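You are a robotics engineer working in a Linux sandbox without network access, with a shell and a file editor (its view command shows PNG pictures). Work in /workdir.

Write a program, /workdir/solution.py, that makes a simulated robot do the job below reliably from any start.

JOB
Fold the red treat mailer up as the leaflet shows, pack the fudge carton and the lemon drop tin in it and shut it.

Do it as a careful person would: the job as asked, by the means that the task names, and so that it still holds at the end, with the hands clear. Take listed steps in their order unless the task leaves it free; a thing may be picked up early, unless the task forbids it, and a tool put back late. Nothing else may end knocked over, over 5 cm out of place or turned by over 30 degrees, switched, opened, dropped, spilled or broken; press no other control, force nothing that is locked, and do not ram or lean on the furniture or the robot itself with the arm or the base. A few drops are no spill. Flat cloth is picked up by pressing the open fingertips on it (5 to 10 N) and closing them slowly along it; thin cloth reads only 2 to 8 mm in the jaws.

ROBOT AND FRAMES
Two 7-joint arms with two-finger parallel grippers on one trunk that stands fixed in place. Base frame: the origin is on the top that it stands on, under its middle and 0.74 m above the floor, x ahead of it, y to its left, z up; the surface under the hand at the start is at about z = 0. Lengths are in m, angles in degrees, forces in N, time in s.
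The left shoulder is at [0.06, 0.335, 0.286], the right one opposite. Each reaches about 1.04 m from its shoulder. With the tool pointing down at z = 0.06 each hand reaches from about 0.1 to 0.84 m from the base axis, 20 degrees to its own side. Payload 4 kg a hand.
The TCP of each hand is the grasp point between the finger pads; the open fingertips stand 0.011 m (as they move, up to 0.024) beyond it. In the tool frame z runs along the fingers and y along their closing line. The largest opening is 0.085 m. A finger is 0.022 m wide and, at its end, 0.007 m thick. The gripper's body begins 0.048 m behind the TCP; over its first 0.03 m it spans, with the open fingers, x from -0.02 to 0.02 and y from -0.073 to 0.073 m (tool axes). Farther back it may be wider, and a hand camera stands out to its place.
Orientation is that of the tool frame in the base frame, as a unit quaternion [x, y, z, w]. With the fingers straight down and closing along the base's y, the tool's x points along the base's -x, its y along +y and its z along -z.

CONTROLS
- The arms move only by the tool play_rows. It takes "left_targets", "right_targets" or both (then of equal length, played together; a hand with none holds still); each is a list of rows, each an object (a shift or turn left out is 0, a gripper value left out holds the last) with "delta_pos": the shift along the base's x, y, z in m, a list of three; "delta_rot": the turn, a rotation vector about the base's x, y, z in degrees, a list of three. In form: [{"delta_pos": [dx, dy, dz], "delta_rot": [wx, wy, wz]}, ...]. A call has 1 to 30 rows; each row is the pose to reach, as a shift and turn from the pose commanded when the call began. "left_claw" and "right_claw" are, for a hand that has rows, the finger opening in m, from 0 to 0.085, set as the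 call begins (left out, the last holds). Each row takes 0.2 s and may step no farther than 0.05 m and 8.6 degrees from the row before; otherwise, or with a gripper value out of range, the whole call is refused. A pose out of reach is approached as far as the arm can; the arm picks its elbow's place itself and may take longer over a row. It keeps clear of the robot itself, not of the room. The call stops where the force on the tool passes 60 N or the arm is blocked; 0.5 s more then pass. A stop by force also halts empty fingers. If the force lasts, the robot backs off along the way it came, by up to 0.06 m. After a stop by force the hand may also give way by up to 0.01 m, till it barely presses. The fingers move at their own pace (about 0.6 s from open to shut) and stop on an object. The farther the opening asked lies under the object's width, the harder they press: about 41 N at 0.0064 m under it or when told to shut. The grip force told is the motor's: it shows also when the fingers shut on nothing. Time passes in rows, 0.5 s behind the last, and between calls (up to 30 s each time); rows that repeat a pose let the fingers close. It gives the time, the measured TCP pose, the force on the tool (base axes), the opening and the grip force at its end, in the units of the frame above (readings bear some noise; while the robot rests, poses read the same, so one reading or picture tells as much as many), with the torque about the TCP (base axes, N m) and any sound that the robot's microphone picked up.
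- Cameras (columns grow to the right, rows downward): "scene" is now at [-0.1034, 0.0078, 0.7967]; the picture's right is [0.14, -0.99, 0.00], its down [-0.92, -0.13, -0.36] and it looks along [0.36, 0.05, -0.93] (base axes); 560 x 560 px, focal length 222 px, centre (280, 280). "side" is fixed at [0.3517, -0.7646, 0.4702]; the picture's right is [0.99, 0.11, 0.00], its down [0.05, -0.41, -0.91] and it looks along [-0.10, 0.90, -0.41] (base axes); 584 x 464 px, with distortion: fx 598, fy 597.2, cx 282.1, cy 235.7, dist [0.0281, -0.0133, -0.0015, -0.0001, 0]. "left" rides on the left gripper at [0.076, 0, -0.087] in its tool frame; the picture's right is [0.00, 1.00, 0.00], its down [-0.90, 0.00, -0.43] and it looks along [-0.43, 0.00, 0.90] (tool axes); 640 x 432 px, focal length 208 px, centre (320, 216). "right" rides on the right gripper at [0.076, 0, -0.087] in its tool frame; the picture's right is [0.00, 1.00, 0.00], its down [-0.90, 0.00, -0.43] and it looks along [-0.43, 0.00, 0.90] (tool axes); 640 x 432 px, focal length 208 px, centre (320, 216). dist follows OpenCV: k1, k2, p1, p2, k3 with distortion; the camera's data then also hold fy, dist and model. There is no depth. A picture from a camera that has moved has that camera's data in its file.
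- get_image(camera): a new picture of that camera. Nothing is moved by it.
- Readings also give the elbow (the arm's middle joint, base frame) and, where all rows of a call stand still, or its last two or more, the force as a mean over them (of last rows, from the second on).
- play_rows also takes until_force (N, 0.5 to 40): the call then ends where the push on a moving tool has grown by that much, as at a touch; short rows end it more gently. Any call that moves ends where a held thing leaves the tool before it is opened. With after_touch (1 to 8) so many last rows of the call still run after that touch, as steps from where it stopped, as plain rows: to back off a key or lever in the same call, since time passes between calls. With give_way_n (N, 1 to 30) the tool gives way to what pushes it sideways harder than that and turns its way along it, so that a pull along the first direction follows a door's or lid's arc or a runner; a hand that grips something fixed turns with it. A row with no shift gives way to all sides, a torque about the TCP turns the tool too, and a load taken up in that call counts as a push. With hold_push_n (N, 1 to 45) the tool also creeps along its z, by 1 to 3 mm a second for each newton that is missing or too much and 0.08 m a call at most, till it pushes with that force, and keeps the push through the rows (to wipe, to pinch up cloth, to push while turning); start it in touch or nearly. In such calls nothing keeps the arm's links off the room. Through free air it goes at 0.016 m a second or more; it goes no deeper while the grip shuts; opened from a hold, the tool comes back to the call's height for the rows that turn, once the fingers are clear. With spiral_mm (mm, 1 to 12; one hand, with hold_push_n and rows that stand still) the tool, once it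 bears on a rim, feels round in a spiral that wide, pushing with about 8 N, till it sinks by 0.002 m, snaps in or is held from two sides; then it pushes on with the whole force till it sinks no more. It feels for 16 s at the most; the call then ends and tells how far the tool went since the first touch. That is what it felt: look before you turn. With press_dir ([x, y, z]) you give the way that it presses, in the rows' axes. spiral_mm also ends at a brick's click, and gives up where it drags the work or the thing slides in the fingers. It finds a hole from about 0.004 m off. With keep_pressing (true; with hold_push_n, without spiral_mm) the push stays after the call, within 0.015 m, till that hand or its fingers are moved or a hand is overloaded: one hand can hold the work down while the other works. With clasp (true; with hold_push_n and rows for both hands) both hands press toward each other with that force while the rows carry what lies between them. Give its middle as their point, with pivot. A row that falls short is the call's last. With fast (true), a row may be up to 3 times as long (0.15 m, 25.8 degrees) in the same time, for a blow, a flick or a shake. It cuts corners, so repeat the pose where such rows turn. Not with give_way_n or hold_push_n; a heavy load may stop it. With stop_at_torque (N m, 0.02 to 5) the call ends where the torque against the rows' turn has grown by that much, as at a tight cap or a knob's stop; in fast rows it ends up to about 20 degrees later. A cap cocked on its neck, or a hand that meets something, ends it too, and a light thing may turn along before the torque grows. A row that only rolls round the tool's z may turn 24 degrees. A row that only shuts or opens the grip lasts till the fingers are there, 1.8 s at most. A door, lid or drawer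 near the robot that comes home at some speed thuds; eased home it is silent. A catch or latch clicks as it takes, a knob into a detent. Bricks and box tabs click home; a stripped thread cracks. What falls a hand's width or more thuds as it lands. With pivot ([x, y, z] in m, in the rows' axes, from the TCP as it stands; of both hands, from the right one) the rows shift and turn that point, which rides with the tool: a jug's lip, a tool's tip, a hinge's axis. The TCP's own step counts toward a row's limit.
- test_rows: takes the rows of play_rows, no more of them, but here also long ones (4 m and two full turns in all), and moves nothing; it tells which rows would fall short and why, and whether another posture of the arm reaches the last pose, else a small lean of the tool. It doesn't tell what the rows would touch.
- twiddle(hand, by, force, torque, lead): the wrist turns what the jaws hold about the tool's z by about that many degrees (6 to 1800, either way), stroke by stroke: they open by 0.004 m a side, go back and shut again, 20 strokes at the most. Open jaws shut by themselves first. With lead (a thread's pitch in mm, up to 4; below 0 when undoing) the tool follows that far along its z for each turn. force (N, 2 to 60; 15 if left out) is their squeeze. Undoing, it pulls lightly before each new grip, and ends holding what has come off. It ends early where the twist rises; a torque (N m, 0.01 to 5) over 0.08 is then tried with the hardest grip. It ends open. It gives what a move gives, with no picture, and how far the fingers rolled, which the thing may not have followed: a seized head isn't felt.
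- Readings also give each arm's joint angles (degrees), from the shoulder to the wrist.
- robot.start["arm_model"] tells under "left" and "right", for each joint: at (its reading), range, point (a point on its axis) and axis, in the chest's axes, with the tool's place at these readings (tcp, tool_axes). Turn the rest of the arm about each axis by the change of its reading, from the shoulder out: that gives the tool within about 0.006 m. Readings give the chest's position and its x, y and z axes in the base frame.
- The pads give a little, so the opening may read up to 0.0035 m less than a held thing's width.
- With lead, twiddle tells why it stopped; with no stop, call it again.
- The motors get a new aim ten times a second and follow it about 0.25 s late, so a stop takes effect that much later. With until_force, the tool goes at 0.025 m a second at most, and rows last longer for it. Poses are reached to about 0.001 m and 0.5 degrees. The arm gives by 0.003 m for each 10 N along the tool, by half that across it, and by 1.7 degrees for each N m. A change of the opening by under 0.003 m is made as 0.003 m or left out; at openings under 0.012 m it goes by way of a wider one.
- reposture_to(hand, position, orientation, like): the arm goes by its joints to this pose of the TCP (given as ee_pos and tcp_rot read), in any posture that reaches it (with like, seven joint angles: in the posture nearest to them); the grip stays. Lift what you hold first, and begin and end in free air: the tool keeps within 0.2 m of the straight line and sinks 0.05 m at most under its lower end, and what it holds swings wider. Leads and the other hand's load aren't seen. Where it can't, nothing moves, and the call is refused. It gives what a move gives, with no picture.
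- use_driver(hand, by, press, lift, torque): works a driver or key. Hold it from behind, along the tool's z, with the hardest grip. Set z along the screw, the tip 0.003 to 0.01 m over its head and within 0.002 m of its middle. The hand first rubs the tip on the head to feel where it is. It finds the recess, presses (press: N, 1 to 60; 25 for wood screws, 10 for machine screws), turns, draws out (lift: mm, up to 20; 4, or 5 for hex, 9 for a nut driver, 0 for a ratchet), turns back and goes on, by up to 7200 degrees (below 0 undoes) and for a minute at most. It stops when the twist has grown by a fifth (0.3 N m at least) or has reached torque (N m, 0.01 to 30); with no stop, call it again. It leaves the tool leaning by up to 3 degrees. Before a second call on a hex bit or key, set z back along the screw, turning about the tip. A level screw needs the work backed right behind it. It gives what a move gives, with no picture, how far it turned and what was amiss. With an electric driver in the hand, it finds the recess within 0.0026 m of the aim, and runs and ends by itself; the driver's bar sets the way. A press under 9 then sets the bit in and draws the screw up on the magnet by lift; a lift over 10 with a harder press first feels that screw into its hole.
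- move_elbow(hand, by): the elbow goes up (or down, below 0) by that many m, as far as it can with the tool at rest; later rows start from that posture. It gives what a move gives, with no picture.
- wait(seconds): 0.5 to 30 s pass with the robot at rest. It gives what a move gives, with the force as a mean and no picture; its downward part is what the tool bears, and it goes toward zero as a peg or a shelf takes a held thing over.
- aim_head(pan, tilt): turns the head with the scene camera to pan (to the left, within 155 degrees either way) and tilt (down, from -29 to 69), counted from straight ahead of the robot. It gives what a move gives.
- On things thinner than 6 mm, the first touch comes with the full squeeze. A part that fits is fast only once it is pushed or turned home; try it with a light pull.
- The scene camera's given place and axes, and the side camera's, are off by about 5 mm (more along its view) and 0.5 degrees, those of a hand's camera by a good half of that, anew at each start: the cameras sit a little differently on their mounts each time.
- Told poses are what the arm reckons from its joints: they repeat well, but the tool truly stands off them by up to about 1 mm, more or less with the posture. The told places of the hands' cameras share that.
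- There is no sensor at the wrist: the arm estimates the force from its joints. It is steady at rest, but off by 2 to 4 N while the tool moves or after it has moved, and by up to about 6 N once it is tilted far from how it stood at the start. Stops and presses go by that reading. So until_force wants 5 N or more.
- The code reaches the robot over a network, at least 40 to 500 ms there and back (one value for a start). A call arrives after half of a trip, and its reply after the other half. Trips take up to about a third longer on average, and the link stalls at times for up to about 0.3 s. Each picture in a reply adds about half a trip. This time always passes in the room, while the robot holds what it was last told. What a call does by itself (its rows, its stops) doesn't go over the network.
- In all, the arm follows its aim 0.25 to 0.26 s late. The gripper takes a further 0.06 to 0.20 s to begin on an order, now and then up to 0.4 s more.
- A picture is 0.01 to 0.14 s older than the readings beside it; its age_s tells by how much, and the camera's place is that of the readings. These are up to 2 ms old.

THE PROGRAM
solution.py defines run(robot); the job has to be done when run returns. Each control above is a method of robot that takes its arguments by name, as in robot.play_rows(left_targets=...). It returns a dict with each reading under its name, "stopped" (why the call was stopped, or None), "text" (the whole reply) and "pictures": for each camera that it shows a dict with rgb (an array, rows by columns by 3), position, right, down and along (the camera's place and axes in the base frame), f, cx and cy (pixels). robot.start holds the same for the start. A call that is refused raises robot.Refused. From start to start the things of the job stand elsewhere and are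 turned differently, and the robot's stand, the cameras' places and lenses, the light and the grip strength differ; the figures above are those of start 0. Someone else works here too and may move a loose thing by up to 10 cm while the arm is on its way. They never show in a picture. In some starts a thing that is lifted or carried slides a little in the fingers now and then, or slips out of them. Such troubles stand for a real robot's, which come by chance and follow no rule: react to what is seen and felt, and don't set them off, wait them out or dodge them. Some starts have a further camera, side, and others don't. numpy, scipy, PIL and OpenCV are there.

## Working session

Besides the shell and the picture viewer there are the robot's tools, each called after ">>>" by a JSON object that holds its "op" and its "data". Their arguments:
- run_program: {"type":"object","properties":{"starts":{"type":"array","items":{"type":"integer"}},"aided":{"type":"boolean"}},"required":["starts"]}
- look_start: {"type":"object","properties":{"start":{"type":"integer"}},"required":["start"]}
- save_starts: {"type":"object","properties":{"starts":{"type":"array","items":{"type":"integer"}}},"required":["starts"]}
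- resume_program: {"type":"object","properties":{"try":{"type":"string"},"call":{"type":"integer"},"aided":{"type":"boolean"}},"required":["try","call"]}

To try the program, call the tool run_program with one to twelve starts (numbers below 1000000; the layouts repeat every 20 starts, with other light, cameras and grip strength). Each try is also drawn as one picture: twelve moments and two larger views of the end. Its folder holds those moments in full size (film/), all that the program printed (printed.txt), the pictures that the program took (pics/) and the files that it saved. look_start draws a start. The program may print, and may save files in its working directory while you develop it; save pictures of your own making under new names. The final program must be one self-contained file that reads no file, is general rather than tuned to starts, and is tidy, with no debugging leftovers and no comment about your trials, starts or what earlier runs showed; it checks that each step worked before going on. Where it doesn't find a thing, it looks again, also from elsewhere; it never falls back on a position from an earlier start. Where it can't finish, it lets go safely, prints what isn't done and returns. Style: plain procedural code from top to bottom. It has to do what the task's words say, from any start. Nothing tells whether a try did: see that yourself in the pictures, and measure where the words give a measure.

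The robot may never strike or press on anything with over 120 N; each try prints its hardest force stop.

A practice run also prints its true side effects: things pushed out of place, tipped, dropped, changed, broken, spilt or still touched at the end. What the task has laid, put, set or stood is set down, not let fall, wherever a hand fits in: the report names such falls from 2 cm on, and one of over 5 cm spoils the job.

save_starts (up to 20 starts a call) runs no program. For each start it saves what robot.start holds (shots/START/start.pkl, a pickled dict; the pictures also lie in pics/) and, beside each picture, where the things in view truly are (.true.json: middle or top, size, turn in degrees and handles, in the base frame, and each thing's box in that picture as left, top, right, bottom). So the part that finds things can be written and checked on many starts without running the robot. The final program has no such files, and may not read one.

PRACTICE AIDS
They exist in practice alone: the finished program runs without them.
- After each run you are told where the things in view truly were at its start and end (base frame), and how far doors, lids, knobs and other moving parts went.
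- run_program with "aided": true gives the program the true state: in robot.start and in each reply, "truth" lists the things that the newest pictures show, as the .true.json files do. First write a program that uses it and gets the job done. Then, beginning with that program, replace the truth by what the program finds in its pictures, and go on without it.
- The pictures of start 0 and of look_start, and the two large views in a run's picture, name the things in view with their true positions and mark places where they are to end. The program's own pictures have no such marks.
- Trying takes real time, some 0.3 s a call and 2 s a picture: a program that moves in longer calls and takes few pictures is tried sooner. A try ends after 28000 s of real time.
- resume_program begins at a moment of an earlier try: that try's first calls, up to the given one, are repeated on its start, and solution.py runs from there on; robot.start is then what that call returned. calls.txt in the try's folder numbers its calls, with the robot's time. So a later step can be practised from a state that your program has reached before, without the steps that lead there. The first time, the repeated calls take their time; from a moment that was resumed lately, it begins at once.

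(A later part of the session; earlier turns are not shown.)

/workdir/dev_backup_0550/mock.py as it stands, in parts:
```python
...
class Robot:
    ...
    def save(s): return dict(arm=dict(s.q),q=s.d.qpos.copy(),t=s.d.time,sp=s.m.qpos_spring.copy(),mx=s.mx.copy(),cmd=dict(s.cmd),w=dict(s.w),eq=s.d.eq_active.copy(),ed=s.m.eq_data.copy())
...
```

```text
truly, parts that move: red treat mailer right back ear turns from 90 (shut) to 0 (open) degrees: 0 at the start, -7.4 to 146.3 on the way, 89.4 at the end; red treat mailer right outer wall turns from 90 (shut) to 0 (open) degrees: -0 at the start, -0.1 to 90.5 on the way, 89.5 at the end; red treat mailer right wall top turns from 90 (shut) to 0 (open) degrees: -0 at the start, -0.5 to 99 on the way, 91.3 at the end; red treat mailer back wall turns from 90 (shut) to 0 (open) degrees: -0 at the start, -0 to 139.7 on the way, 91.2 at the end; red treat mailer right lid wing turns from 90 (shut) to 0 (open) degrees: 0 at the start, -0.7 to 159.7 on the way, 90.2 at the end; red treat mailer right inner wall turns from 90 (shut) to 0 (open) degrees: -0 at the start, -0 to 109.3 on the way, 88 at the end; red treat mailer right front ear turns from 90 (shut) to 0 (open) degrees: -0 at the start, -27.9 to 162.2 on the way, 89.4 at the end; red treat mailer lid turns from 90 (shut) to 0 (open) degrees: -0 at the start, -18.7 to 91.5 on the way, 91.5 at the end
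The mailer is folded, packed and shut.

start 568: the program ran to its end; ended at 608 s after 399 calls; force stops 0; side effects: none; picture: runs/087_start568/film.png
truly, at the start (base frame, m): red treat mailer middle [0.256, 0.175, 0.002], turned -113.0 degrees; fudge carton middle [0.435, -0.175, 0.009], turned 79.0 degrees; red treat mailer inside top [0.26, 0.174, 0.003], turned -113.0 degrees; lemon drop tin middle [0.137, -0.165, 0.009], turned -24.0 degrees; red treat mailer left back ear middle [0.373, 0.248, 0.002], turned to 0.0 degrees (shut 90.0, open 0.0); red treat mailer left inner wall middle [0.329, 0.347, 0.002], turned to -0.0 degrees (shut 90.0, open 0.0); red treat mailer left lid wing middle [0.443, 0.207, 0.002], turned to 0.0 degrees (shut 90.0, open 0.0); red treat mailer left wall top middle [0.317, 0.318, 0.002], turned to -0.0 degrees (shut 90.0, open 0.0); red treat mailer right lid wing middle [0.362, 0.018, 0.002], turned to 0.0 degrees (shut 90.0, open 0.0); red treat mailer left outer wall middle [0.304, 0.288, 0.002], turned to -0.0 degrees (shut 90.0, open 0.0); red treat mailer tuck flap middle [0.472, 0.083, 0.002], turned to -0.0 degrees (shut 90.0, open 0.0); red treat mailer right back ear middle [0.285, 0.041, 0.002], turned to 0.0 degrees (shut 90.0, open 0.0); red treat mailer back wall middle [0.33, 0.144, 0.002], turned to -0.0 degrees (shut 90.0, open 0.0); red treat mailer left front ear middle [0.228, 0.31, 0.002], turned to -0.0 degrees (shut 90.0, open 0.0); red treat mailer lid middle [0.403, 0.113, 0.002], turned to -0.0 degrees (shut 90.0, open 0.0); mailer leaflet middle [0.674, 0.091, 0.133], turned -93.0 degrees
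truly, at the end (base frame, m): red treat mailer middle [0.396, -0.013, 0.002], turned 179.0 degrees; fudge carton middle [0.426, -0.031, 0.012], turned -2.0 degrees; red treat mailer inside top [0.396, -0.017, 0.003], turned 179.0 degrees; lemon drop tin middle [0.345, -0.015, 0.012], turned -89.0 degrees; red treat mailer right wall top middle [0.305, -0.012, 0.06], turned to 90.8 degrees (shut 90.0, open 0.0); red treat mailer back wall middle [0.395, -0.064, 0.031], turned to 91.2 degrees (shut 90.0, open 0.0); red treat mailer lid middle [0.396, -0.014, 0.057], turned to 91.5 degrees (shut 90.0, open 0.0); red treat mailer right back ear middle [0.305, -0.041, 0.029], turned to 89.4 degrees (shut 90.0, open 0.0); red treat mailer right lid wing middle [0.313, -0.014, 0.036], turned to 89.2 degrees (shut 90.0, open 0.0); red treat mailer front wall middle [0.396, 0.039, 0.03], turned to 89.3 degrees (shut 90.0, open 0.0); red treat mailer tuck flap middle [0.396, 0.036, 0.029], turned to 88.1 degrees (shut 90.0, open 0.0); red treat mailer right front ear middle [0.306, 0.017, 0.029], turned to 89.4 degrees (shut 90.0, open 0.0); red treat mailer right inner wall middle [0.309, -0.012, 0.031], turned to 88.5 degrees (shut 90.0, open 0.0); red treat mailer right outer wall middle [0.302, -0.012, 0.031], turned to 89.5 degrees (shut 90.0, open 0.0); red treat mailer left wall top middle [0.486, -0.014, 0.059], turned to 92.1 degrees (shut 90.0, open 0.0); red treat mailer left back ear middle [0.485, -0.043, 0.029], turned to 89.5 degrees (shut 90.0, open 0.0)
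truly, parts that move: red treat mailer left back ear turns from 90 (shut) to 0 (open) degrees: 0 at the start, -6.7 to 146.7 on the way, 89.5 at the end; red treat mailer left inner wall turns from 90 (shut) to 0 (open) degrees: -0 at the start, -0 to 100.1 on the way, 87.2 at the end; red treat mailer left lid wing turns from 90 (shut) to 0 (open) degrees: 0 at the start, -0.2 to 160.4 on the way, 90.5 at the end; red treat mailer left wall top turns from 90 (shut) to 0 (open) degrees: -0 at the start, -0 to 99.2 on the way, 92.1 at the end; red treat mailer right lid wing turns from 90 (shut) to 0 (open) degrees: 0 at the start, -0.6 to 158.5 on the way, 89.2 at the end; red treat mailer left outer wall turns from 90 (shut) to 0 (open) degrees: -0 at the start, -0 to 90.4 on the way, 89.5 at the end; red treat mailer tuck flap turns from 90 (shut) to 0 (open) degrees: -0 at the start, -2.3 to 116.5 on the way, 88.1 at the end; red treat mailer right back ear turns from 90 (shut) to 0 (open) degrees: 0 at the start, -6.7 to 145.1 on the way, 89.4 at the end
The mailer is folded, packed and shut.

start 589: the program ran to its end; ended at 814 s after 411 calls; force stops 0; side effects: none; picture: runs/087_start589/film.png
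truly, at the start (base frame, m): red treat mailer middle [0.198, 0.223, 0.002], turned -93.0 degrees; fudge carton middle [0.365, -0.12, 0.009], turned -76.0 degrees; red treat mailer inside top [0.202, 0.223, 0.003], turned -93.0 degrees; lemon drop tin middle [0.425, -0.264, 0.009], turned 50.0 degrees; red treat mailer tuck flap middle [0.432, 0.212, 0.002], turned to -0.0 degrees (shut 90.0, open 0.0); mailer leaflet middle [0.677, 0.15, 0.133], turned -96.0 degrees; red treat mailer left lid wing middle [0.363, 0.318, 0.002], turned to 0.0 degrees (shut 90.0, open 0.0); red treat mailer lid middle [0.357, 0.216, 0.002], turned to -0.0 degrees (shut 90.0, open 0.0); red treat mailer right lid wing middle [0.353, 0.113, 0.002], turned to 0.0 degrees (shut 90.0, open 0.0); red treat mailer left back ear middle [0.282, 0.332, 0.002], turned to 0.0 degrees (shut 90.0, open 0.0); red treat mailer back wall middle [0.279, 0.219, 0.002], turned to -0.0 degrees (shut 90.0, open 0.0); red treat mailer right back ear middle [0.271, 0.107, 0.002], turned to 0.0 degrees (shut 90.0, open 0.0); red treat mailer right inner wall middle [0.189, 0.037, 0.002], turned to -0.0 degrees (shut 90.0, open 0.0); red treat mailer right wall top middle [0.19, 0.069, 0.002], turned to -0.0 degrees (shut 90.0, open 0.0); red treat mailer left outer wall middle [0.204, 0.346, 0.002], turned to -0.0 degrees (shut 90.0, open 0.0); red treat mailer left wall top middle [0.205, 0.378, 0.002], turned to -0.0 degrees (shut 90.0, open 0.0)
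truly, at the end (base frame, m): red treat mailer middle [0.399, -0.011, 0.002], turned -180.0 degrees; fudge carton middle [0.424, -0.029, 0.012], turned -2.0 degrees; red treat mailer inside top [0.399, -0.015, 0.003], turned -180.0 degrees; lemon drop tin middle [0.345, -0.014, 0.012], turned 42.0 degrees; red treat mailer right wall top middle [0.308, -0.011, 0.059], turned to 91.2 degrees (shut 90.0, open 0.0); red treat mailer back wall middle [0.399, -0.062, 0.031], turned to 91.2 degrees (shut 90.0, open 0.0); red treat mailer lid middle [0.399, -0.011, 0.057], turned to 91.5 degrees (shut 90.0, open 0.0); red treat mailer right back ear middle [0.309, -0.039, 0.029], turned to 89.4 degrees (shut 90.0, open 0.0); red treat mailer front wall middle [0.398, 0.041, 0.03], turned to 89.3 degrees (shut 90.0, open 0.0); red treat mailer right lid wing middle [0.317, -0.012, 0.036], turned to 90.3 degrees (shut 90.0, open 0.0); red treat mailer tuck flap middle [0.398, 0.038, 0.029], turned to 88.1 degrees (shut 90.0, open 0.0); red treat mailer right front ear middle [0.308, 0.019, 0.029], turned to 89.4 degrees (shut 90.0, open 0.0); red treat mailer right inner wall middle [0.312, -0.011, 0.031], turned to 88.1 degrees (shut 90.0, open 0.0); red treat mailer right outer wall middle [0.305, -0.011, 0.031], turned to 89.5 degrees (shut 90.0, open 0.0); red treat mailer left wall top middle [0.489, -0.01, 0.059], turned to 91.8 degrees (shut 90.0, open 0.0); red treat mailer left back ear middle [0.489, -0.039, 0.029], turned to 89.4 degrees (shut 90.0, open 0.0)
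truly, parts that move: red treat mailer tuck flap turns from 90 (shut) to 0 (open) degrees: -0 at the start, -3.3 to 117 on the way, 88.1 at the end; red treat mailer left lid wing turns from 90 (shut) to 0 (open) degrees: 0 at the start, -0.1 to 163 on the way, 92.6 at the end; red treat mailer lid turns from 90 (shut) to 0 (open) degrees: -0 at the start, -16.2 to 91.5 on the way, 91.5 at the end; red treat mailer right lid wing turns from 90 (shut) to 0 (open) degrees: 0 at the start, -0.6 to 159 on the way, 90.3 at the end; red treat mailer left back ear turns from 90 (shut) to 0 (open) degrees: 0 at the start, -6.7 to 146.5 on the way, 89.4 at the end; red treat mailer back wall turns from 90 (shut) to 0 (open) degrees: -0 at the start, -0 to 139.4 on the way, 91.2 at the end; red treat mailer right back ear turns from 90 (shut) to 0 (open) degrees: 0 at the start, -6.7 to 146.3 on the way, 89.4 at the end; red treat mailer right inner wall turns from 90 (shut) to 0 (open) degrees: -0 at the start, -0 to 110.1 on the way, 88.1 at the end
The mailer is folded, packed and shut.
```

```bash
cd /workdir && cat dev/p5_fold.py | sed -n 1,290p; sed -n 95,165p runs/087_start505/calls.txt | cut -c1-200; ls runs/087_start505/pics | tail -30
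```

```text
# ---------------------------------------------------------------- the front and back wall

def flap_pose(hand, hinge, out, corner, lean, turn):
    """Shut fingers behind a flap, their leading corner at (outward, up) from the flap's hinge."""
    nose = -11.0 if abs(wrap(turn - out)) < 90 else 11.0
    return at(hand, np.r_[hinge + corner[0] * unit(out), corner[1]], turn, lean * unit(out), nose=(nose, 0))


def hold_pose(hand, spot, turn, lean, jaws=85.0):
    """Spread fingertips on the flat card, the hand leaning toward its camera side."""
    return at(hand, (*spot, CARD), turn, lean * unit(turn), jaws=jaws, nose=(11 * np.sign(lean), 0))


def behind_flap(hand, hinge, out, length, angle, overlap, lean, turn):
    """Pose in which the fingers bear a flap at this angle, reaching 'overlap' past its free edge."""
    edge = length * unit(angle) + CARD / 2 * unit(angle - 90) + (0, CARD / 2)
    return flap_pose(hand, hinge, out, edge - overlap * unit(max(angle, 90 - lean)), lean, turn)


def peel(hand, hinge, out, length, turn):
    """Lift a flat flap by friction: a steady push on its cut edge while the fingertips rise along its arc."""
    inward = np.r_[-unit(out + state["box"][2]), 0.0]

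    def pose(outward, up, lean=0.0):
        return flap_pose(hand, hinge, out, (outward, up), lean, turn)

    def lift(push, level, lean):
        fly({hand: [raised(state["pose"][hand], 2), pose(length + 12, 26), pose(length + 10, 6)]}, 120.0)
        go(hand, [pose(length + 8, level)], 30.0)
        arc = [pose(length * unit(angle)[0] - 1, level + length * unit(angle)[1], lean * angle / 30)
               for angle in (0,) * 9 + (1, 3, 7, 12, 18, 24, 30)]
        play({hand: arc}, {}, hold_push_n=push, press_dir=inward.tolist())
        state["pose"][hand] = measured(hand)
        note("lift", err(hand), (measured(hand) - arc[-1])[:3] @ inward)
        return -force(hand) @ inward > push / 2

    for push in (14, 16, 18):
        if lift(push, -0.3, 0):
            break
    # The crease now keeps the flap ajar: take its edge again, higher up on the fingers.
    lift(9, 0.5, 22)


def raise_flap(name, hand, hinge, out, length, to, pause):
    """Bend a flap up to an angle and hold it there for the crease to set; gives the angle at which it then stays."""
    if state["folds"].get(name, 0) < 20:
        peel(hand, hinge, out, length, out)
    else:
        fly({hand: [flap_pose(hand, hinge, out, (length + 12, 8), 20, out)]}, 120.0)
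    way = [behind_flap(hand, hinge, out, length, angle, 11, 25, out) for angle in np.linspace(45, to, int(to / 10))]
    go(hand, way, 50.0, pause=pause)
    fly({hand: way[-2:3:-2] + [flap_pose(hand, hinge, out, (48, 66), 15, out)]}, 120.0)
    return measure_fold(name, look("scene"))


def fold_front_wall():
    hinge = np.array([50.0, -51.4])
    for attempt in range(4):
        fly({"left": over("left", raised(hold_pose("left", (25, 10), 90, 25), 20), 60),
             "right": over("right", flap_pose("right", hinge, -90, (70, 20), 0, -90), 110)},
            jaws={"left": 85, "right": 0})
        moved = locate()
        if moved > 40:
            place_blank()
        elif moved < 8:
            press("left", hold_pose("left", (25, 10), 90, 25), 34)
            if raise_flap("front", "right", hinge, -90, 58, 151, 12.0) >= 75:
                state["folds"].update({"front": 87, "front ear+": -13, "front ear-": -13})
                return
    raise GiveUp("the front wall does not stay up")


def raise_tuck():
    """Bend the tuck flap up, so that it can serve as a handle."""
    hinge = np.array([45.0, 209.1])
    for attempt in range(3):
        fly({"left": [raised(state["pose"]["left"], 60), flap_pose("left", hinge, 90, (64, 70), 0, 90),
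                      flap_pose("left", hinge, 90, (64, 20), 0, 90)]}, jaws={"left": 0})
        fly({"right": over("right", raised(hold_pose("right", (20, 165), -90, 30), 20), 110)}, jaws={"right": 85})
        locate()
        press("right", hold_pose("right", (20, 165), -90, 30), 34)
        if raise_flap("tuck", "left", hinge, 90, 52, 105, 0.4) >= 40:
            return
    raise GiveUp("the tuck flap does not come up")


def drawing_pose(angle):
    """The left hand on the tuck flap, with back wall and lid in line at this angle to the table."""
    crease = np.array([51.4, CARD / 2]) + np.interp(angle, [0, 30], [157.7, 157.0]) * unit(angle)
    tilt = np.interp(angle, [0, 45, 96], [90, 92, 98])
    y, z = crease + 18.5 * unit(tilt)
    return at("left", (-30, y, z), 0, (0, 90 - tilt))


def draw_back_wall():
    """By the tuck flap, draw lid and back wall upright and let them back; gives whether they then stay ajar."""
    hold = hold_pose("right", (36, 5), -90, 30)
    fly({"right": over("right", raised(hold, 150), 160)})
    set_elbow("right", 300)
    fly({"right": [raised(hold, 20)]})
    press("right", hold, 34)
    fly({"left": [at("left", (-30, 222, 66), 0, jaws=0), at("left", (-30, 222, 20), 0)]}, jaws={"left": 85})
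    go("left", [at("left", (-30, 209.1, 20), 0)], 40.0, jaws=0, pause=0.8)
    note("gripped", opening("left"))
    if not holds_card("left"):
        set_jaws("left", 85)
        return False
    go("left", [drawing_pose(angle) for angle in np.linspace(0, 96, 15)], 110.0, pause=2.0)
    note("drawn", err())
    go("left", [drawing_pose(angle) for angle in np.linspace(90, 46, 7)], 120.0)
    note("eased", err())

    # Left to itself the blank would now tip over, so the right hand takes up its next hold first.
    hold = hold_pose("right", (192, 0), 0, 0, jaws=70)
    fly({"right": over("right", raised(hold, 12), 110)}, jaws={"right": 70})
    press("right", hold, 44)
    go("left", [drawing_pose(36)], 80.0)
    set_jaws("left", 85)
    fly({"left": [raised(state["pose"]["left"], 60), at("left", (65, 250, 200), 90, (0, 20))]})
    state["folds"].update(tuck=30)
    measure_fold("back", look("scene"), range(0, 55, 5))
    locate("back")
    return state["folds"]["back"] > 24


def fold_back_wall():
    """Push the wall on from behind, far past upright, so that it springs back to nearly upright."""
    for attempt in range(3):
        raise_tuck()
        if draw_back_wall():
            break
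    else:
        raise GiveUp("the back wall does not come up")
    hinge = np.array([76.0, 51.4])
    for attempt in range(3):
        fly({"left": [flap_pose("left", hinge, 90, (190, 90), 40, 90),
                      flap_pose("left", hinge, 90, (125, 30), 54, 90)]}, jaws={"left": 0})
        way = [behind_flap("left", hinge, 90, 58, angle, 11, np.interp(angle, [80, 137], [54, 35]), 90)
               for angle in np.linspace(45, 144, 12)]
        go("left", way, 70.0, pause=10.0)
        note("swung", err())
        fly({"left": way[-3:3:-2] + [flap_pose("left", hinge, 90, (95, 70), 45, 90)]}, 120.0)
        state["folds"].update(back=80)
        if measure_fold("back", look("scene")) >= 60:
            return
        locate("back")
    raise GiveUp("the back wall does not stay up")


# ---------------------------------------------------------------- holding and sliding the box

# Grips on the lid: the fingertips' way out from its middle and up from its crease, the hand's outward lean,
# and how far the jaws open.
CORNER = (72.0, 68.0, 36.0, 70.0)
TOP = (55.0, 80.0, 25.0, 85.0)


def outside(side, y, z, lean, x=175.0):
    """That end's hand beside its end of the box."""
    return at(hand_at(side), (x * side, y, z), 90 - 90 * side, (lean * side, 0))


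def wall_grip(side, y=-51.4, z=30.0):
    return outside(side, y, z, 15, 55.0)


def hold_front_wall(side):
    hand = hand_at(side)
    for attempt in range(3):
        fly({hand: over(hand, wall_grip(side, -57, 70), 125)}, jaws={hand: 45})
        go(hand, [wall_grip(side, -54)], 100.0)
        go(hand, [wall_grip(side)], 30.0, jaws=0, pause=0.6)
        note("wall gripped", opening(hand))
        if holds_card(hand):
            return
        let_front_wall_go(side)
        locate()
    raise GiveUp("the front wall does not come into the fingers")


def let_front_wall_go(side):
    set_jaws(hand_at(side), 30)
    fly({hand_at(side): [wall_grip(side, z=85), wall_grip(side, -60, 125)]})


def lid_grip(side, grip, wall, lid, back=0.0, down=0.0):
    """That end's hand on the lid, with back wall and lid standing at these angles to the table."""
    hand, (x, y, yaw), (out, up, lean, _) = hand_at(side), state["box"], grip
    tip = np.r_[side * (out + back * unit(lean)[1]),
                (51.4, CARD / 2 - down) + 58 * unit(wall) + (up + back * unit(lean)[0]) * unit(lid)]
    upright = at(hand, tip, 90 - 90 * side, (lean * side, 0))
    rot = Rotation.from_rotvec(np.r_[unit(yaw), 0.0] * (lid - 90), degrees=True) * orientation(upright)
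    tip = np.r_[turned(tip[:2] + (0, max(wall - lid, 0) / 12), yaw) + (x, y), tip[2]]
    return pose_from(tip - rot.apply([0, 0, tip_length(CARD)]), rot, upright[3])


def hold_lid(side, wall, lid, grip=CORNER):
    """Take the lid, meeting it halfway if it sags, and hold it at these angles."""
    hand = hand_at(side)
    for attempt in range(3):
        pose, folds = lid_grip(side, grip, wall, lid), state["folds"]
        sag = (lid_grip(side, grip, folds["back"], folds["back"] + folds.get("lid", 0)) - pose) * (0.5, 0.5, 0, 0, 0, 0)
        fly({hand: [outside(side, 10, 180, 30, 165), lid_grip(side, grip, wall, lid, 75) + sag]}, jaws={hand: grip[3]})
        go(hand, [pose + sag, pose], 100.0)
        set_jaws(hand, 0, 0.6)
        state["grips"][side] = grip, wall, lid, 0.0, 0.0
        note("lid gripped", opening(hand), err(hand))
        if holds_card(hand) and opening(hand) < 5:
            folds.update(back=wall, lid=lid - wall)
            return
        let_lid_go(side)
        locate("back", "lid")
    raise GiveUp("the lid does not come into the fingers")


def move_lid(side, wall, lid, down=0.0):
    """Bring back wall and held lid to these angles; going down with them presses the box onto the table."""
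    hand, before = hand_at(side), state["grips"][side]
    state["grips"][side] = after = before[0], wall, lid, 0.0, down
    go(hand, [state["pose"][hand] + lid_grip(side, *after) - lid_grip(side, *before)], 45.0)
    state["folds"].update(back=wall, lid=lid - wall)
    note("lid moved", err(hand))


def let_lid_go(side):
    hand, (grip, wall, lid) = hand_at(side), state["grips"][side][:3]
    set_jaws(hand, 40 if grip == CORNER else 85)
    away = [outside(side, 10, 180, 25, 180)] if grip == CORNER else []
    fly({hand: [lid_grip(side, grip, wall, lid, 75)] + away})


def slide_box(side, *goals):
    """That end's hand slides the box along to another pose by what it holds of it."""
    hand, way = hand_at(side), []
    grip, knots = state["pose"][hand], [state["box"], *(goal + state["shift"] for goal in goals)]
    for start, goal in zip(knots, knots[1:]):
        for box in np.linspace(start, goal, int(abs(goal[2] - start[2]) / 8) + 2)[1:]:
            spin = box[2] - knots[0][2]
            way.append(np.r_[box[:2] + turned(grip[:2] - knots[0][:2], spin), grip[2], grip[3] + spin,
                             turned(grip[4:], spin)])
    go(hand, way, 120.0)
    state["box"] = knots[-1]
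    locate()


def turn_box():
    """Bring the box round, its lid toward the robot, so that each arm faces one end of it."""
    fly({"right": [raised(state["pose"]["right"], 200)], "left": [raised(state["pose"]["left"], 90)]})
    set_elbow("right", 250, np.array([300.0, -300.0 + state["shift"][1], 260.0, -45.0, 0.0, 0.0]))
    farthest_across = -175.0
    fly({"left": over("left", wall_grip(1, max(-60, farthest_across - state["box"][1]), 250), 265)})
    set_elbow("left", 130)
    locate("back")
    hold_front_wall(1)
    slide_box(1, np.array([310.0, -20.0, 70.0]), SIDES_POSE + (0, 30, 0))
    set_elbow("right", 190)


# ---------------------------------------------------------------- the ears

def ear_pose(side, name, angle, clear=0.0):
    """Shut fingers on the outer face of an ear that is folded by this angle."""
    if name == "front":
        end, hinge, reach, z, lean = -1, 51.4, 36.0, 29.0, (14, 3)
    else:
        # Low down and far out at first, or the unheld back wall would give way instead of its ear.
        end, hinge, reach = 1, 55.0, np.interp(angle, [20, 100, 150], [44, 32, 30])
        z, lean = np.interp(angle, [20, 70], [14, 19]), (46, np.interp(angle, [30, 90], [0, -15]))
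    normal = unit(angle - 90)
    x, y = (90.0, -hinge) + reach * unit(angle) + (np.abs(normal) @ (11, 7) + CARD / 2 + clear) * normal
    return at(hand_at(side), (x * side, -y * end, z), 90 - 90 * side, (lean[0] * side, lean[1]))


def fold_ears(side):
    """Sweep each ear at that end round, well past square, so that it springs back to about square."""
    hand, mark, todo = hand_at(side), MARKS[side], ["back", "front"]
    approaches = {"back": (outside(side, 82, 29, 38), ear_pose(side, "back", 0, 18)),
                  "front": (outside(side, -86, 25, 14), ear_pose(side, "front", 0, 26))}
    fly({hand: over(hand, outside(side, -45, 150, 0, 135), 150)}, jaws={hand: 0})
    locate("back")
    for attempt in range(3):
        fly({hand: [outside(side, -20, 70, 25)]})
        for name in todo:
            fly({hand: approaches[name]})
            go(hand, [ear_pose(side, name, angle) for angle in np.linspace(0, 160, 14)], 70.0, pause=3.0)
            note("ear", err(hand))
            fly({hand: [ear_pose(side, name, 130), ear_pose(side, name, 105), ear_pose(side, name, 80, 8),
                        outside(side, 0, 25, 20)]}, 150.0)
95 144.8 s play_rows
96 146.4 s play_rows
97 147.2 s play_rows
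98 147.3 s get_image
99 149.9 s play_rows
100 152.5 s reposture_to
101 154.4 s play_rows
102 155.8 s play_rows
103 159.4 s play_rows
104 161.1 s play_rows
105 166.7 s play_rows
106 168.7 s play_rows
107 173.5 s play_rows
108 175.4 s play_rows
109 176.2 s play_rows
110 176.9 s play_rows
111 177.9 s play_rows
112 179.7 s play_rows
113 183.5 s play_rows
114 183.5 s get_image
115 183.7 s get_image
116 183.8 s get_image
117 183.9 s get_image
118 186.2 s play_rows
119 192.8 s play_rows
120 199.3 s play_rows
121 201.5 s play_rows
122 203.7 s play_rows
123 203.7 s get_image
124 204.8 s play_rows
125 206.2 s play_rows
126 213.4 s reposture_to
127 218.2 s play_rows
128 219.1 s reposture_to
129 219.2 s get_image
130 219.3 s get_image
131 219.4 s get_image
132 221.8 s play_rows
133 222.9 s play_rows
134 224.3 s play_rows
135 225.9 s play_rows
136 227.1 s play_rows
137 227.1 s get_image
138 227.2 s get_image
139 227.3 s get_image
140 228.9 s play_rows
141 230.1 s play_rows
142 231.5 s play_rows
143 233.0 s play_rows
144 234.4 s play_rows
145 234.7 s get_image
146 234.8 s get_image
147 234.9 s get_image
148 236.7 s play_rows
149 237.8 s play_rows
150 239.2 s play_rows
151 240.8 s play_rows
152 242.1 s play_rows
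153 242.2 s get_image
154 242.3 s get_image
155 242.4 s get_image
156 244.0 s play_rows
157 246.2 s play_rows
158 247.6 s play_rows
159 249.3 s play_rows
137_left.json
137_left.png
138_right.json
138_right.png
145_scene.json
145_scene.png
152_scene.json
152_scene.png
153_left.json
153_left.png
154_right.json
154_right.png
160_scene.json
160_scene.png
161_left.json
161_left.png
162_right.json
162_right.png
168_scene.json
168_scene.png
169_left.json
169_left.png
170_right.json
170_right.png
176_scene.json
176_scene.png
177_left.json
177_left.png
178_right.json
178_right.png
```

View /workdir/runs/087_start505/film.png

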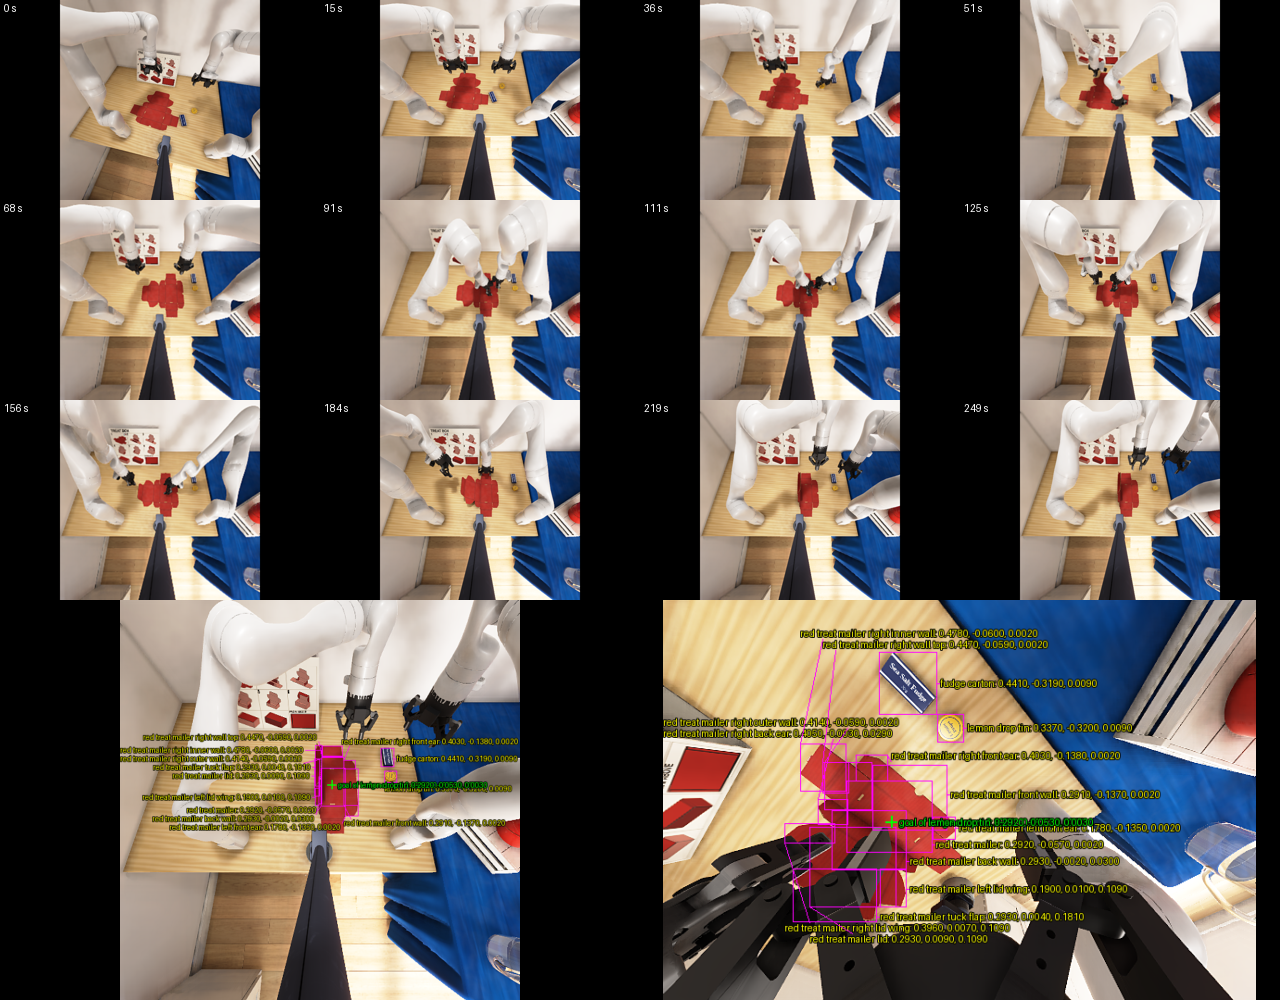

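```bash
cd /workdir && sed -n 45,95p runs/087_start505/calls.txt | cut -c1-200 | paste - - - ; ls runs/087_start505/ runs/087_start505/pics | tr '\n' ' '; cat dev/p2_see.py
```

```text
45 58.4 s play_rows	46 60.6 s play_rows	47 61.4 s play_rows
48 61.5 s get_image	49 61.5 s get_image	50 61.6 s get_image
51 63.6 s reposture_to	52 67.5 s reposture_to	53 71.9 s play_rows
54 72.0 s get_image	55 72.1 s get_image	56 72.2 s get_image
57 73.8 s play_rows	58 74.6 s play_rows	59 75.8 s play_rows
60 76.7 s play_rows	61 78.0 s play_rows	62 79.3 s play_rows
63 80.3 s play_rows	64 84.1 s play_rows	65 86.0 s play_rows
66 87.0 s play_rows	67 90.8 s play_rows	68 92.6 s play_rows
69 93.3 s play_rows	70 94.1 s play_rows	71 97.9 s play_rows
72 104.5 s play_rows	73 111.1 s play_rows	74 115.4 s play_rows
75 117.4 s play_rows	76 117.5 s get_image	77 120.3 s play_rows
78 123.0 s play_rows	79 123.1 s get_image	80 123.2 s get_image
81 123.3 s get_image	82 124.5 s play_rows	83 124.6 s get_image
84 124.7 s get_image	85 124.8 s get_image	86 128.0 s play_rows
87 128.8 s play_rows	88 130.5 s play_rows	89 131.5 s play_rows
90 135.3 s play_rows	91 136.5 s play_rows	92 137.3 s play_rows
93 138.1 s play_rows	94 141.9 s play_rows	95 144.8 s play_rows
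runs/087_start505/: calls.txt film film.png pics printed.txt solution.py  runs/087_start505/pics: 000_left.json 000_left.png 000_right.json 000_right.png 000_scene.json 000_scene.png 000_side.json 000_side.png 005_left.json 005_left.png 006_right.json 006_right.png 009_scene.json 009_scene.png 010_left.json 010_left.png 011_right.json 011_right.png 013_scene.json 013_scene.png 014_left.json 014_left.png 015_right.json 015_right.png 017_right.json 017_right.png 027_scene.json 027_scene.png 028_left.json 028_left.png 029_right.json 029_right.png 031_right.json 031_right.png 041_scene.json 041_scene.png 042_left.json 042_left.png 043_right.json 043_right.png 044_scene.json 044_scene.png 045_left.json 045_left.png 046_right.json 046_right.png 049_scene.json 049_scene.png 050_left.json 050_left.png 051_right.json 051_right.png 056_scene.json 056_scene.png 057_left.json 057_left.png 058_right.json 058_right.png 063_scene.json 063_scene.png 064_left.json 064_left.png 065_right.json 065_right.png 092_scene.json 092_scene.png 095_scene.json 095_scene.png 096_left.json 096_left.png 097_right.json 097_right.png 099_scene.json 099_scene.png 100_left.json 100_left.png 101_right.json 101_right.png 116_scene.json 116_scene.png 135_scene.json 135_scene.png 136_scene.json 136_scene.png 137_left.json 137_left.png 138_right.json 138_right.png 145_scene.json 145_scene.png 152_scene.json 152_scene.png 153_left.json 153_left.png 154_right.json 154_right.png 160_scene.json 160_scene.png 161_left.json 161_left.png 162_right.json 162_right.png 168_scene.json 168_scene.png 169_left.json 169_left.png 170_right.json 170_right.png 176_scene.json 176_scene.png 177_left.json 177_left.png 178_right.json 178_right.png 

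# ---------------------------------------------------------------- the shapes of the things
# The mailer's frame has its origin in the middle of the floor panel, x along the long side and y toward the lid.

def rim(corners):
    """Points all round an outline, 8 mm apart at the most."""
    corners = np.array(corners, float)
    return np.vstack([np.linspace(a, b, int(np.linalg.norm(b - a) / 8) + 1, endpoint=False)
                      for a, b in zip(corners, np.roll(corners, -1, 0))])


def rectangle(x0, x1, y0, y1):
    return rim([(x0, y0), (x1, y0), (x1, y1), (x0, y1)])


EAR = rim([(90, 54), (133, 54), (137, 58), (137, 91), (114, 105.5), (90, 107)])
WING = rim([(82, 112), (92, 113.5), (103, 119), (116, 132), (131, 154), (131, 185), (82, 202)])
TUCK = rim([(-77, 209.1), (77, 209.1), (77, 245), (71, 256), (60, 261), (-60, 261), (-71, 256), (-77, 245)])
INNER = rim([(158, -48.5), (213.8, -45.5), (213.8, 45.5), (158, 48.5)])
# Each panel: the one it hangs on, its outline in the flat blank, and its crease's distance and direction.
PANELS = {"floor": (None, rectangle(-93.3, 93.3, -51.4, 51.4), 0.0, 0),
          "front": ("floor", rectangle(-90, 90, -109.4, -51.4), 51.4, -90),
          "back": ("floor", rectangle(-90, 90, 51.4, 109.4), 51.4, 90),
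          "lid": ("back", rectangle(-82, 82, 109.4, 209.1), 109.4, 90),
          "tuck": ("lid", TUCK, 209.1, 90)}
MARKS = {1: "+", -1: "-"}
PANELS.update({name + mark: (parent.replace("*", mark), outline * (end, 1), crease, 90 - 90 * end)
               for end, mark in MARKS.items() for name, parent, outline, crease in (
                   ("front ear", "front", EAR * (1, -1), 90.0), ("back ear", "back", EAR, 90.0),
                   ("wing", "lid", WING, 82.0), ("outer", "floor", rectangle(93.3, 151.3, -53, 53), 93.3),
                   ("top", "outer*", rectangle(151.3, 158, -49, 49), 151.3), ("inner", "top*", INNER, 158.0))})
CIRCLE = unit(np.arange(0, 360, 10)).T
CARTON = rectangle(-47.5, 47.5, -21, 21)
# Each item's outline and the heights of the faces that show; the ring is the line printed on the tin's lid.
ITEMS = {"carton": (CARTON, (0, 18)), "tin": (25.5 * CIRCLE, (0, 17)), "ring": (18.8 * CIRCLE, (17,)),
         "packed carton": (CARTON, (CARD, CARD + 18)), "packed tin": (25.5 * CIRCLE, (CARD + 17,))}
# Mixes of red, green and blue in which each thing stands out from the table, or from the box's shaded floor.
TINTS = {"mailer": (1.0, -1.3, 0.0), "carton": (-0.78, 0.0, 1.0), "tin": (0.0, 1.0, -2.0), "ring": (0.7, 0.7, 0.0),
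         "packed carton": (-1.5, 0.0, 4.0), "packed tin": (-0.8, 2.0, -1.0)}


def sheets(thing, pose, folds):
    """The thing at this pose as flat outlines in the base frame, each with its normal."""
    spin, shift = Rotation.from_euler("z", pose[2], degrees=True).as_matrix(), np.r_[pose[:2], CARD / 2]
    if thing in ITEMS:
        outline, heights = ITEMS[thing]
        return [(outline @ spin.T[:2] + shift + (0, 0, z - CARD), spin[:, 2]) for z in heights]
    # The floor's own angle tips the whole box up on one of its ends.
    frames = {None: (spin, shift + (0, 0, 94.0 * abs(unit(folds.get("floor", 0.0))[1])))}
    for name, (parent, outline, crease, way) in PANELS.items():
        spin, shift = frames[parent]
        hinge = np.r_[crease * unit(way), 0.0]
        folded = spin @ cv2.Rodrigues(np.r_[unit(way - 90), 0.0] * np.radians(folds.get(name, 0.0)))[0]
        frames[name] = folded, shift + (spin - folded) @ hinge
    return [(panel[1] @ frames[name][0].T[:2] + frames[name][1], frames[name][0][:, 2])
            for name, panel in PANELS.items()]


# ---------------------------------------------------------------- seeing

def as_view(camera, picture):
    return {"camera": camera, "rgb": picture["rgb"].astype(np.float32), "place": 1000 * np.array(picture["position"]),
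            "axes": np.array([picture["right"], picture["down"], picture["along"]]), "f": picture["f"],
            "centre": np.array([picture["cx"], picture["cy"]]) - 0.5}


def look(*cameras):
    return [as_view(camera, state["robot"].get_image(camera=camera)["pictures"][camera]) for camera in cameras]


def project(view, points):
    """Pixels of base frame points, allowing for how the camera really sits on its mount."""
    mount = state["mounts"][view["camera"]]
    local = (points - view["place"]) @ view["axes"].T
    local = local + mount[:3] + np.cross(np.radians(mount[3:]), local)
    return view["centre"] + view["f"] * local[..., :2] / np.maximum(local[..., 2:], 10.0)


def sample(image, pixels, outside=0.0):
    return cv2.remap(image, pixels.astype(np.float32), None, cv2.INTER_LINEAR, borderValue=outside)


def faces(view, shape):
    """The outlines of a shape's faces that are turned toward the camera."""
    return [points + CARD / 2 * normal * np.sign(normal @ (view["place"] - points[0])) for points, normal in shape]


def silhouette(size, outlines):
    mask = np.zeros(size, np.uint8)
    for outline in outlines:
        cv2.fillPoly(mask, [np.round(16 * outline).astype(np.int32)], 1, shift=4)
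    return mask


def colour_map(thing, view):
    """From 0 to 1, how much each pixel has the thing's colour."""
    return np.clip(view["rgb"] @ np.float32(TINTS[thing]) / (view["rgb"].max(2) + 20) / 0.3, 0, 1)


def search(thing, views, around, reach, turns, folds):
    """The pose within reach (x, y) of 'around' where the thing's silhouette best covers its colour, and how well."""
    step, points = 2.5, np.vstack([points for points, _ in sheets(thing, (0, 0, 0), folds)])
    level, half = points[:, 2].mean(), int(np.linalg.norm(points * (1, 1, 0.5), axis=1).max() / step) + 12
    xs, ys = (middle + step * np.arange(-half - int(far / step), half + int(far / step) + 1)
              for middle, far in zip(around, reach))
    grid = np.dstack([*np.meshgrid(xs, ys), np.full((len(ys), len(xs)), level)])
    seen, best = [sample(colour_map(thing, view), project(view, grid)) for view in views], (around, -1.0)
    for yaw in around[2] + np.array(turns):
        shape, scores = sheets(thing, (*around[:2], yaw), folds), 0.0
        for view, image in zip(views, seen):
            eye = view["place"]
            flat = [eye[:2] + (face - eye)[:, :2] * (level - eye[2]) / np.minimum(face[:, 2:] - eye[2], -1)
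                    for face in faces(view, shape)]
            inside = silhouette((2 * half + 1,) * 2, [(outline - around[:2]) / step + half for outline in flat])
            border = cv2.dilate(inside, np.ones((11, 11))) - inside
            pattern = np.float32(inside / max(inside.sum(), 1) - 2 * border / max(border.sum(), 1))
            scores = scores + np.maximum(cv2.matchTemplate(image, pattern, cv2.TM_CCORR), 0)
        _, score, _, (column, row) = cv2.minMaxLoc(scores)
        if score > best[1]:
            best = np.array([xs[column + half], ys[row + half], yaw]), score
    return best


def edges(thing, view, shape, reach):
    """For the points of a shape's silhouette: which they are, their normals, and where the picture has an edge."""
    outlines = [project(view, points) for points in faces(view, shape)]
    mask = silhouette(view["rgb"].shape[:2], outlines)
    pixels = np.vstack(outlines)
    normals = np.vstack([turned(np.roll(outline, -1, 0) - np.roll(outline, 1, 0), -90)
                         * np.sign(cv2.contourArea(np.float32(outline), True)) for outline in outlines])
    normals /= np.linalg.norm(normals, axis=1, keepdims=True) + 1e-9
    within, beyond = sample(mask, pixels[:, None] + normals[:, None] * [[-1.5], [2.0]]).T
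    offsets = np.arange(-reach - 1, reach + 1.1, 0.5)
    profiles = sample(view["rgb"] @ np.float32(TINTS[thing]), pixels[:, None] + normals[:, None] * offsets[:, None],
                      np.nan)
    chosen = np.flatnonzero((within > beyond) & np.isfinite(profiles).all(1))
    drops = profiles[chosen, :-4] - profiles[chosen, 4:]
    peak = drops.argmax(1)
    weights = np.maximum(drops - 0.7 * drops.max(1, keepdims=True), 1e-6) * (
        np.abs(np.arange(drops.shape[1]) - peak[:, None]) <= 3)
    offset = weights @ offsets[2:-2] / weights.sum(1)
    sharp = (drops.max(1) > 30) & (np.abs(offsets[2:-2][peak]) < reach)
    found = chosen[sharp]
    return found, normals[found], (pixels[found] * normals[found]).sum(1) + offset[sharp], len(chosen)


def fit(thing, views, pose, folds, loose=(), calibrate=False):
    """Refine a pose, the 'loose' folds and, if asked, the cameras' mounts until the edges match the pictures.

    Gives the pose, the folds and, for each view, the share of the silhouette that lies on an edge.
    """
    cameras = sorted({view["camera"] for view in views}) if calibrate else []
    start = np.r_[pose, [folds.get(name, 0.0) for name in loose], np.zeros(6 * len(cameras))]
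    spread = np.r_[30, 30, 15, [10] * len(loose), [1, 1, 1, 0.1, 0.1, 0.1] * len(cameras)]

    def shape_for(values):
        state["mounts"].update(zip(cameras, values[3 + len(loose):].reshape(-1, 6)))
        return sheets(thing, values, {**folds, **dict(zip(loose, values[3:]))})

    def misses(values):
        shape = shape_for(values)
        return [(project(view, np.vstack(faces(view, shape))[found]) * normals).sum(1) - aims
                for view, (found, normals, aims, _) in zip(views, traced)]
    values = start
    for reach in (5, 3, 2.5, 2.5) if thing in ITEMS else (12, 8, 5, 3, 2.5, 2.5):
        shape = shape_for(values)
        traced = [edges(thing, view, shape, reach) for view in views]
        miss = np.concatenate(misses(values))
        slopes = np.array([np.concatenate(misses(values + 0.01 * step)) - miss for step in np.diag(spread)]).T / 0.01
        change = np.zeros(len(values))
        for scale in (reach, reach / 2, reach / 4, reach / 4):
            weighted = slopes.T / (1 + ((miss + slopes @ change) / scale) ** 2) ** 2
            change = -np.linalg.solve(weighted @ slopes + np.eye(len(values)),
                                      weighted @ miss + (values - start) / spread)
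        values = values + change * spread
    shares = [np.sum(np.abs(miss) < 1.2) / max(trace[3], 25) for miss, trace in zip(misses(values), traced)]
    return values[:3], {**folds, **dict(zip(loose, values[3:]))}, np.array(shares)
```

```bash
cd /workdir && sed -n 1,135p dev/p3_items.py; cat dev/mont.py; cat rs.py; cat mk.sh
```

```text
# ---------------------------------------------------------------- finding the things

TABLE_MIDDLE, TABLE_REACH = np.array([340.0, 0.0, 0.0]), (310, 500)
TURNS = {"mailer": range(0, 360, 6), "carton": range(0, 180, 9), "tin": (0,)}
WIDTHS = {"carton": 42.0, "tin": 51.0}


def lookout(hand, turn=0.0):
    """A pose from which the hand's camera overlooks the work."""
    side = 1 if hand == "left" else -1
    return np.array([365.0 - 35.0 * unit(turn)[0], side * 150.0, 250.0, -side * turn, 0.0, 0.0])


def holds_card(hand):
    return 1 < opening(hand) < 12 and state["reading"][hand + "_grasp_force"] > 5


def survey():
    """Find the flat blank, and from several views of it how the cameras really sit on their mounts."""
    state["reading"] = state["robot"].aim_head(pan=0, tilt=68)
    for hand in HANDS:
        set_elbow(hand, 275, lookout(hand, 180))
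    views = look(*HANDS)
    for turn in (0, 150, 0):
        fly({hand: [lookout(hand, turn)] for hand in HANDS}, jaws=dict.fromkeys(HANDS, 85))
        views = look("scene", *HANDS) + views[:2]
        guess, _ = search("mailer", views[:3], TABLE_MIDDLE, TABLE_REACH, TURNS["mailer"], {})
        state["box"], _, shares = fit("mailer", views, guess, {}, calibrate=True)
        note("survey", 100 * shares)
        if np.sort(shares)[1] > 0.65 and turn == 0:
            return views[0]
        views = views[1:]
    raise GiveUp("the flat mailer is not to be seen")


def locate(*loose):
    """Measure the mailer's pose and the folds named; gives how far it lies from where it was thought to be."""
    expected, folds = state["box"], state["folds"]
    for attempt in range(3):
        views = look("scene", *HANDS)
        turns = TURNS["mailer"] if attempt else range(-36, 37, 6)
        found, _ = search("mailer", views[:1], expected, (130, 130), turns, folds)
        pose, bent, shares = max((fit("mailer", views, start, folds, loose) for start in (expected, found)),
                                 key=lambda result: result[2].sum() + result[2][0])
        note_located(pose, bent, loose, shares)
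        if shares.max() > 0.5 or shares.sum() > 0.9:
            pose[2] = expected[2] + wrap(pose[2] - expected[2])
            state.update(box=pose, folds=bent)
            return np.hypot(*(pose - expected)[:2]) + 2 * abs(pose[2] - expected[2])
        fly({hand: [raised(state["pose"][hand], 0 if holds_card(hand) else 70)] for hand in HANDS})
    raise GiveUp("the mailer is not to be seen")


def measure_fold(name, views=None, angles=range(0, 100, 5)):
    """Note and give the angle of a fold at which the mailer's silhouette takes in the most red and the least else."""
    shapes = [sheets("mailer", state["box"], {**state["folds"], name: angle}) for angle in angles]
    scores = np.zeros(len(shapes))
    for view in views or look("scene", *HANDS):
        size = np.linalg.norm(view["place"] - np.r_[state["box"][:2], 0]) / view["f"]
        red = ((colour_map("mailer", view) > 0.8) - 0.5) * size ** 2
        scores += [np.sum(red * silhouette(red.shape, [project(view, face) for face in faces(view, shape)]))
                   for shape in shapes]
    state["folds"][name] = angles[scores.argmax()]
    note_fold(name, scores)
    return state["folds"][name]


def find_items(names, hands=HANDS):
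    """From above, note where the items lie; the hands look from elsewhere if one of them is not to be seen."""
    for turn, out in ((0, 1.0), (-70, 1.6), (80, 1.2)):
        fly({hand: over(hand, lookout(hand, turn) * (1, out, 1, 1, 1, 1), 250) for hand in hands})
        views = look("scene", *HANDS)
        found = {name: search(name, views, TABLE_MIDDLE, TABLE_REACH, TURNS[name], {}) for name in names}
        state["items"].update({name: place for name, (place, score) in found.items() if score > 0.45})
        note("items", *(x for n, (p, s) in found.items() for x in (n, 100 * s, item_error(n, p))))
        names = [name for name, (place, score) in found.items() if score <= 0.45]
        if not names:
            return
    raise GiveUp("the %s is not to be seen" % names[0])


def item_near(view, name, around, reach=115):
    """An item's exact place in a hand's view, or None if it is not there."""
    place, score = search(name, [view], around, (reach, reach), TURNS[name.split()[-1]], {})
    exact, _, shares = fit("ring" if name == "tin" else name, [view], place, {})
    note("near", name, 100 * score, 100 * shares, item_error(name, place), item_error(name, exact))
    return None if score < 0.3 else exact if shares[0] > 0.35 else place


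def seen_from_box(place):
    """A place on the table in the mailer's frame."""
    return np.r_[turned((place - state["box"])[:2], -state["box"][2]), place[2] - state["box"][2]]


def hemmed_in(name):
    """Whether an item lies so near the standing box that a hand cannot get at it."""
    return bool(state["folds"]) and (np.abs(seen_from_box(state["items"][name])[:2]) < (170, 130)).all()


def bare_share(view, side):
    """How much of the table beside the work, on that side of the robot, is bare."""
    def hues(points):
        colours = sample(view["rgb"], project(view, np.c_[points, np.zeros(len(points))])[None])[0] + 1
        return colours[:, 1:] / colours[:, :1]
    table = np.median(hues(state["box"][:2] + turned(245 * CIRCLE + (0, 39), state["box"][2])), axis=0)
    lane = hues(np.array([(x, side * y) for x in range(300, 490, 10) for y in range(270, 360, 10)], float))
    return np.mean((np.abs(lane - table).max(1) < 0.15)[lane[:, 0] > 0.45].tolist() + [True])


def choose_side(view):
    """The side of the robot where the items will wait, and how far to shift the work away from anything near."""
    for side in (1, -1):
        if bare_share(view, -side) < 0.4:
            return side, np.array([30.0, 60.0 * side, 0.0])
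    return 1 if sum(place[1] for place in state["items"].values()) > 100 else -1, np.zeros(3)


# ---------------------------------------------------------------- picking up the items

def item_pose(hand, name, place, turn, pitch, roll=0.0):
    """Jaws astride an item on the table, the hand leaning toward its camera side and across that."""
    level = 3 + 11 * unit(pitch)[1] + 28 * abs(unit(roll)[1])
    return at(hand, (0, 0, level), turn, turned((pitch, roll), turn), WIDTHS[name], frame=(*place[:2], 0))


def reach_for(hand, name, place):
    """The hand's turn, pitch and roll at an item: it leans away from its shoulder as far as the arm needs."""
    bearing = np.degrees(np.arctan2(*(place[:2] - SHOULDERS[hand][:2])[::-1]))
    along = bearing / 2 + wrap(2 * place[2] - bearing) / 2
    turns = [bearing] if name == "tin" else [along, along - 180 * np.sign(along - bearing)]

    def room(grip):
        pose = item_pose(hand, name, place, *grip)
import sys,glob
from PIL import Image,ImageDraw
# usage: mont.py cols width [crop=l,t,r,b] files...
cols=int(sys.argv[1]);w=int(sys.argv[2]);fs=[];crop=None
for a in sys.argv[3:]:
    if a.startswith('crop='): crop=tuple(map(int,a[5:].split(','))) if a[5:] else None
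    else: fs+=[(f,crop) for f in sorted(glob.glob(a))]
ims=[]
for f,c in fs:
    im=Image.open(f).convert('RGB')
    if c: im=im.crop(c)
    im=im.resize((w,int(im.height*w/im.width)),Image.LANCZOS)
    d=ImageDraw.Draw(im);d.rectangle((0,0,150,11),fill='black');d.text((1,0),f.split('/')[1][:3]+' '+f.split('/')[-1],fill='yellow');ims.append(im)
h=max(i.height for i in ims)
W=Image.new('RGB',(cols*w,h*((len(ims)+cols-1)//cols)))
for i,im in enumerate(ims): W.paste(im,((i%cols)*w,(i//cols)*h))
W.save('v.png')
#!/usr/bin/env python3
# rs.py run call -> python line that restores box/folds/items/mounts as of the last look before that call
import json,sys,numpy as np
L=[json.loads(l) for l in open('runs/%s/looks.jsonl'%sys.argv[1])];n=int(sys.argv[2])
l=([l for l in L if l['n']>n] or L[-1:])[0] if len(sys.argv)>3 else [l for l in L if l['n']<=n][-1]
r=lambda v:np.round(v,2).tolist()
print("recall(%r, box=np.array(%r), folds=%r, items={%s})"%({c:r(m) for c,m in l['mounts'].items()},r(l['box']),{k:r(v) for k,v in l['folds'].items()},", ".join("%r: np.array(%r)"%(k,r(v)) for k,v in l['items'].items())))
#!/bin/bash
# usage: mk.sh            -> solution.py (dev build, whole job)
#        mk.sh 'body'     -> solution.py with that body as run()
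cd /workdir; (cat dev/p[0-9]_*.py dev/dbg.py; [ -n "$1" ] && python3 - "$1" <<'P'
import sys,textwrap
print("\ndef run(robot):\n    begin(robot)\n    try:\n"+textwrap.indent(sys.argv[1],' '*8)+"\n    except GiveUp as e:\n        LOOK['GIVEUP']=('side','scene'); note('GIVEUP', str(e)); print('GIVEUP', e)")
P
) > solution.py; python3 -m py_compile solution.py
```

```bash
cd /workdir && python3 -c "
from PIL import Image
a=Image.open('runs/087_start505/pics/063_scene.png').convert('RGB').crop((170,140,430,380)).resize((780,720),Image.LANCZOS)
b=Image.open('runs/087_start505/pics/092_scene.png').convert('RGB').crop((170,140,430,380)).resize((780,720),Image.LANCZOS)
c=Image.new('RGB',(1560,720));c.paste(a,(0,0));c.paste(b,(780,0));c.save('v.png')"; ls runs/087_start505/film
```

```text
00_0s.png
01_15s.png
02_36s.png
03_51s.png
04_68s.png
05_91s.png
06_111s.png
07_125s.png
08_156s.png
09_184s.png
10_219s.png
11_249s.png
```

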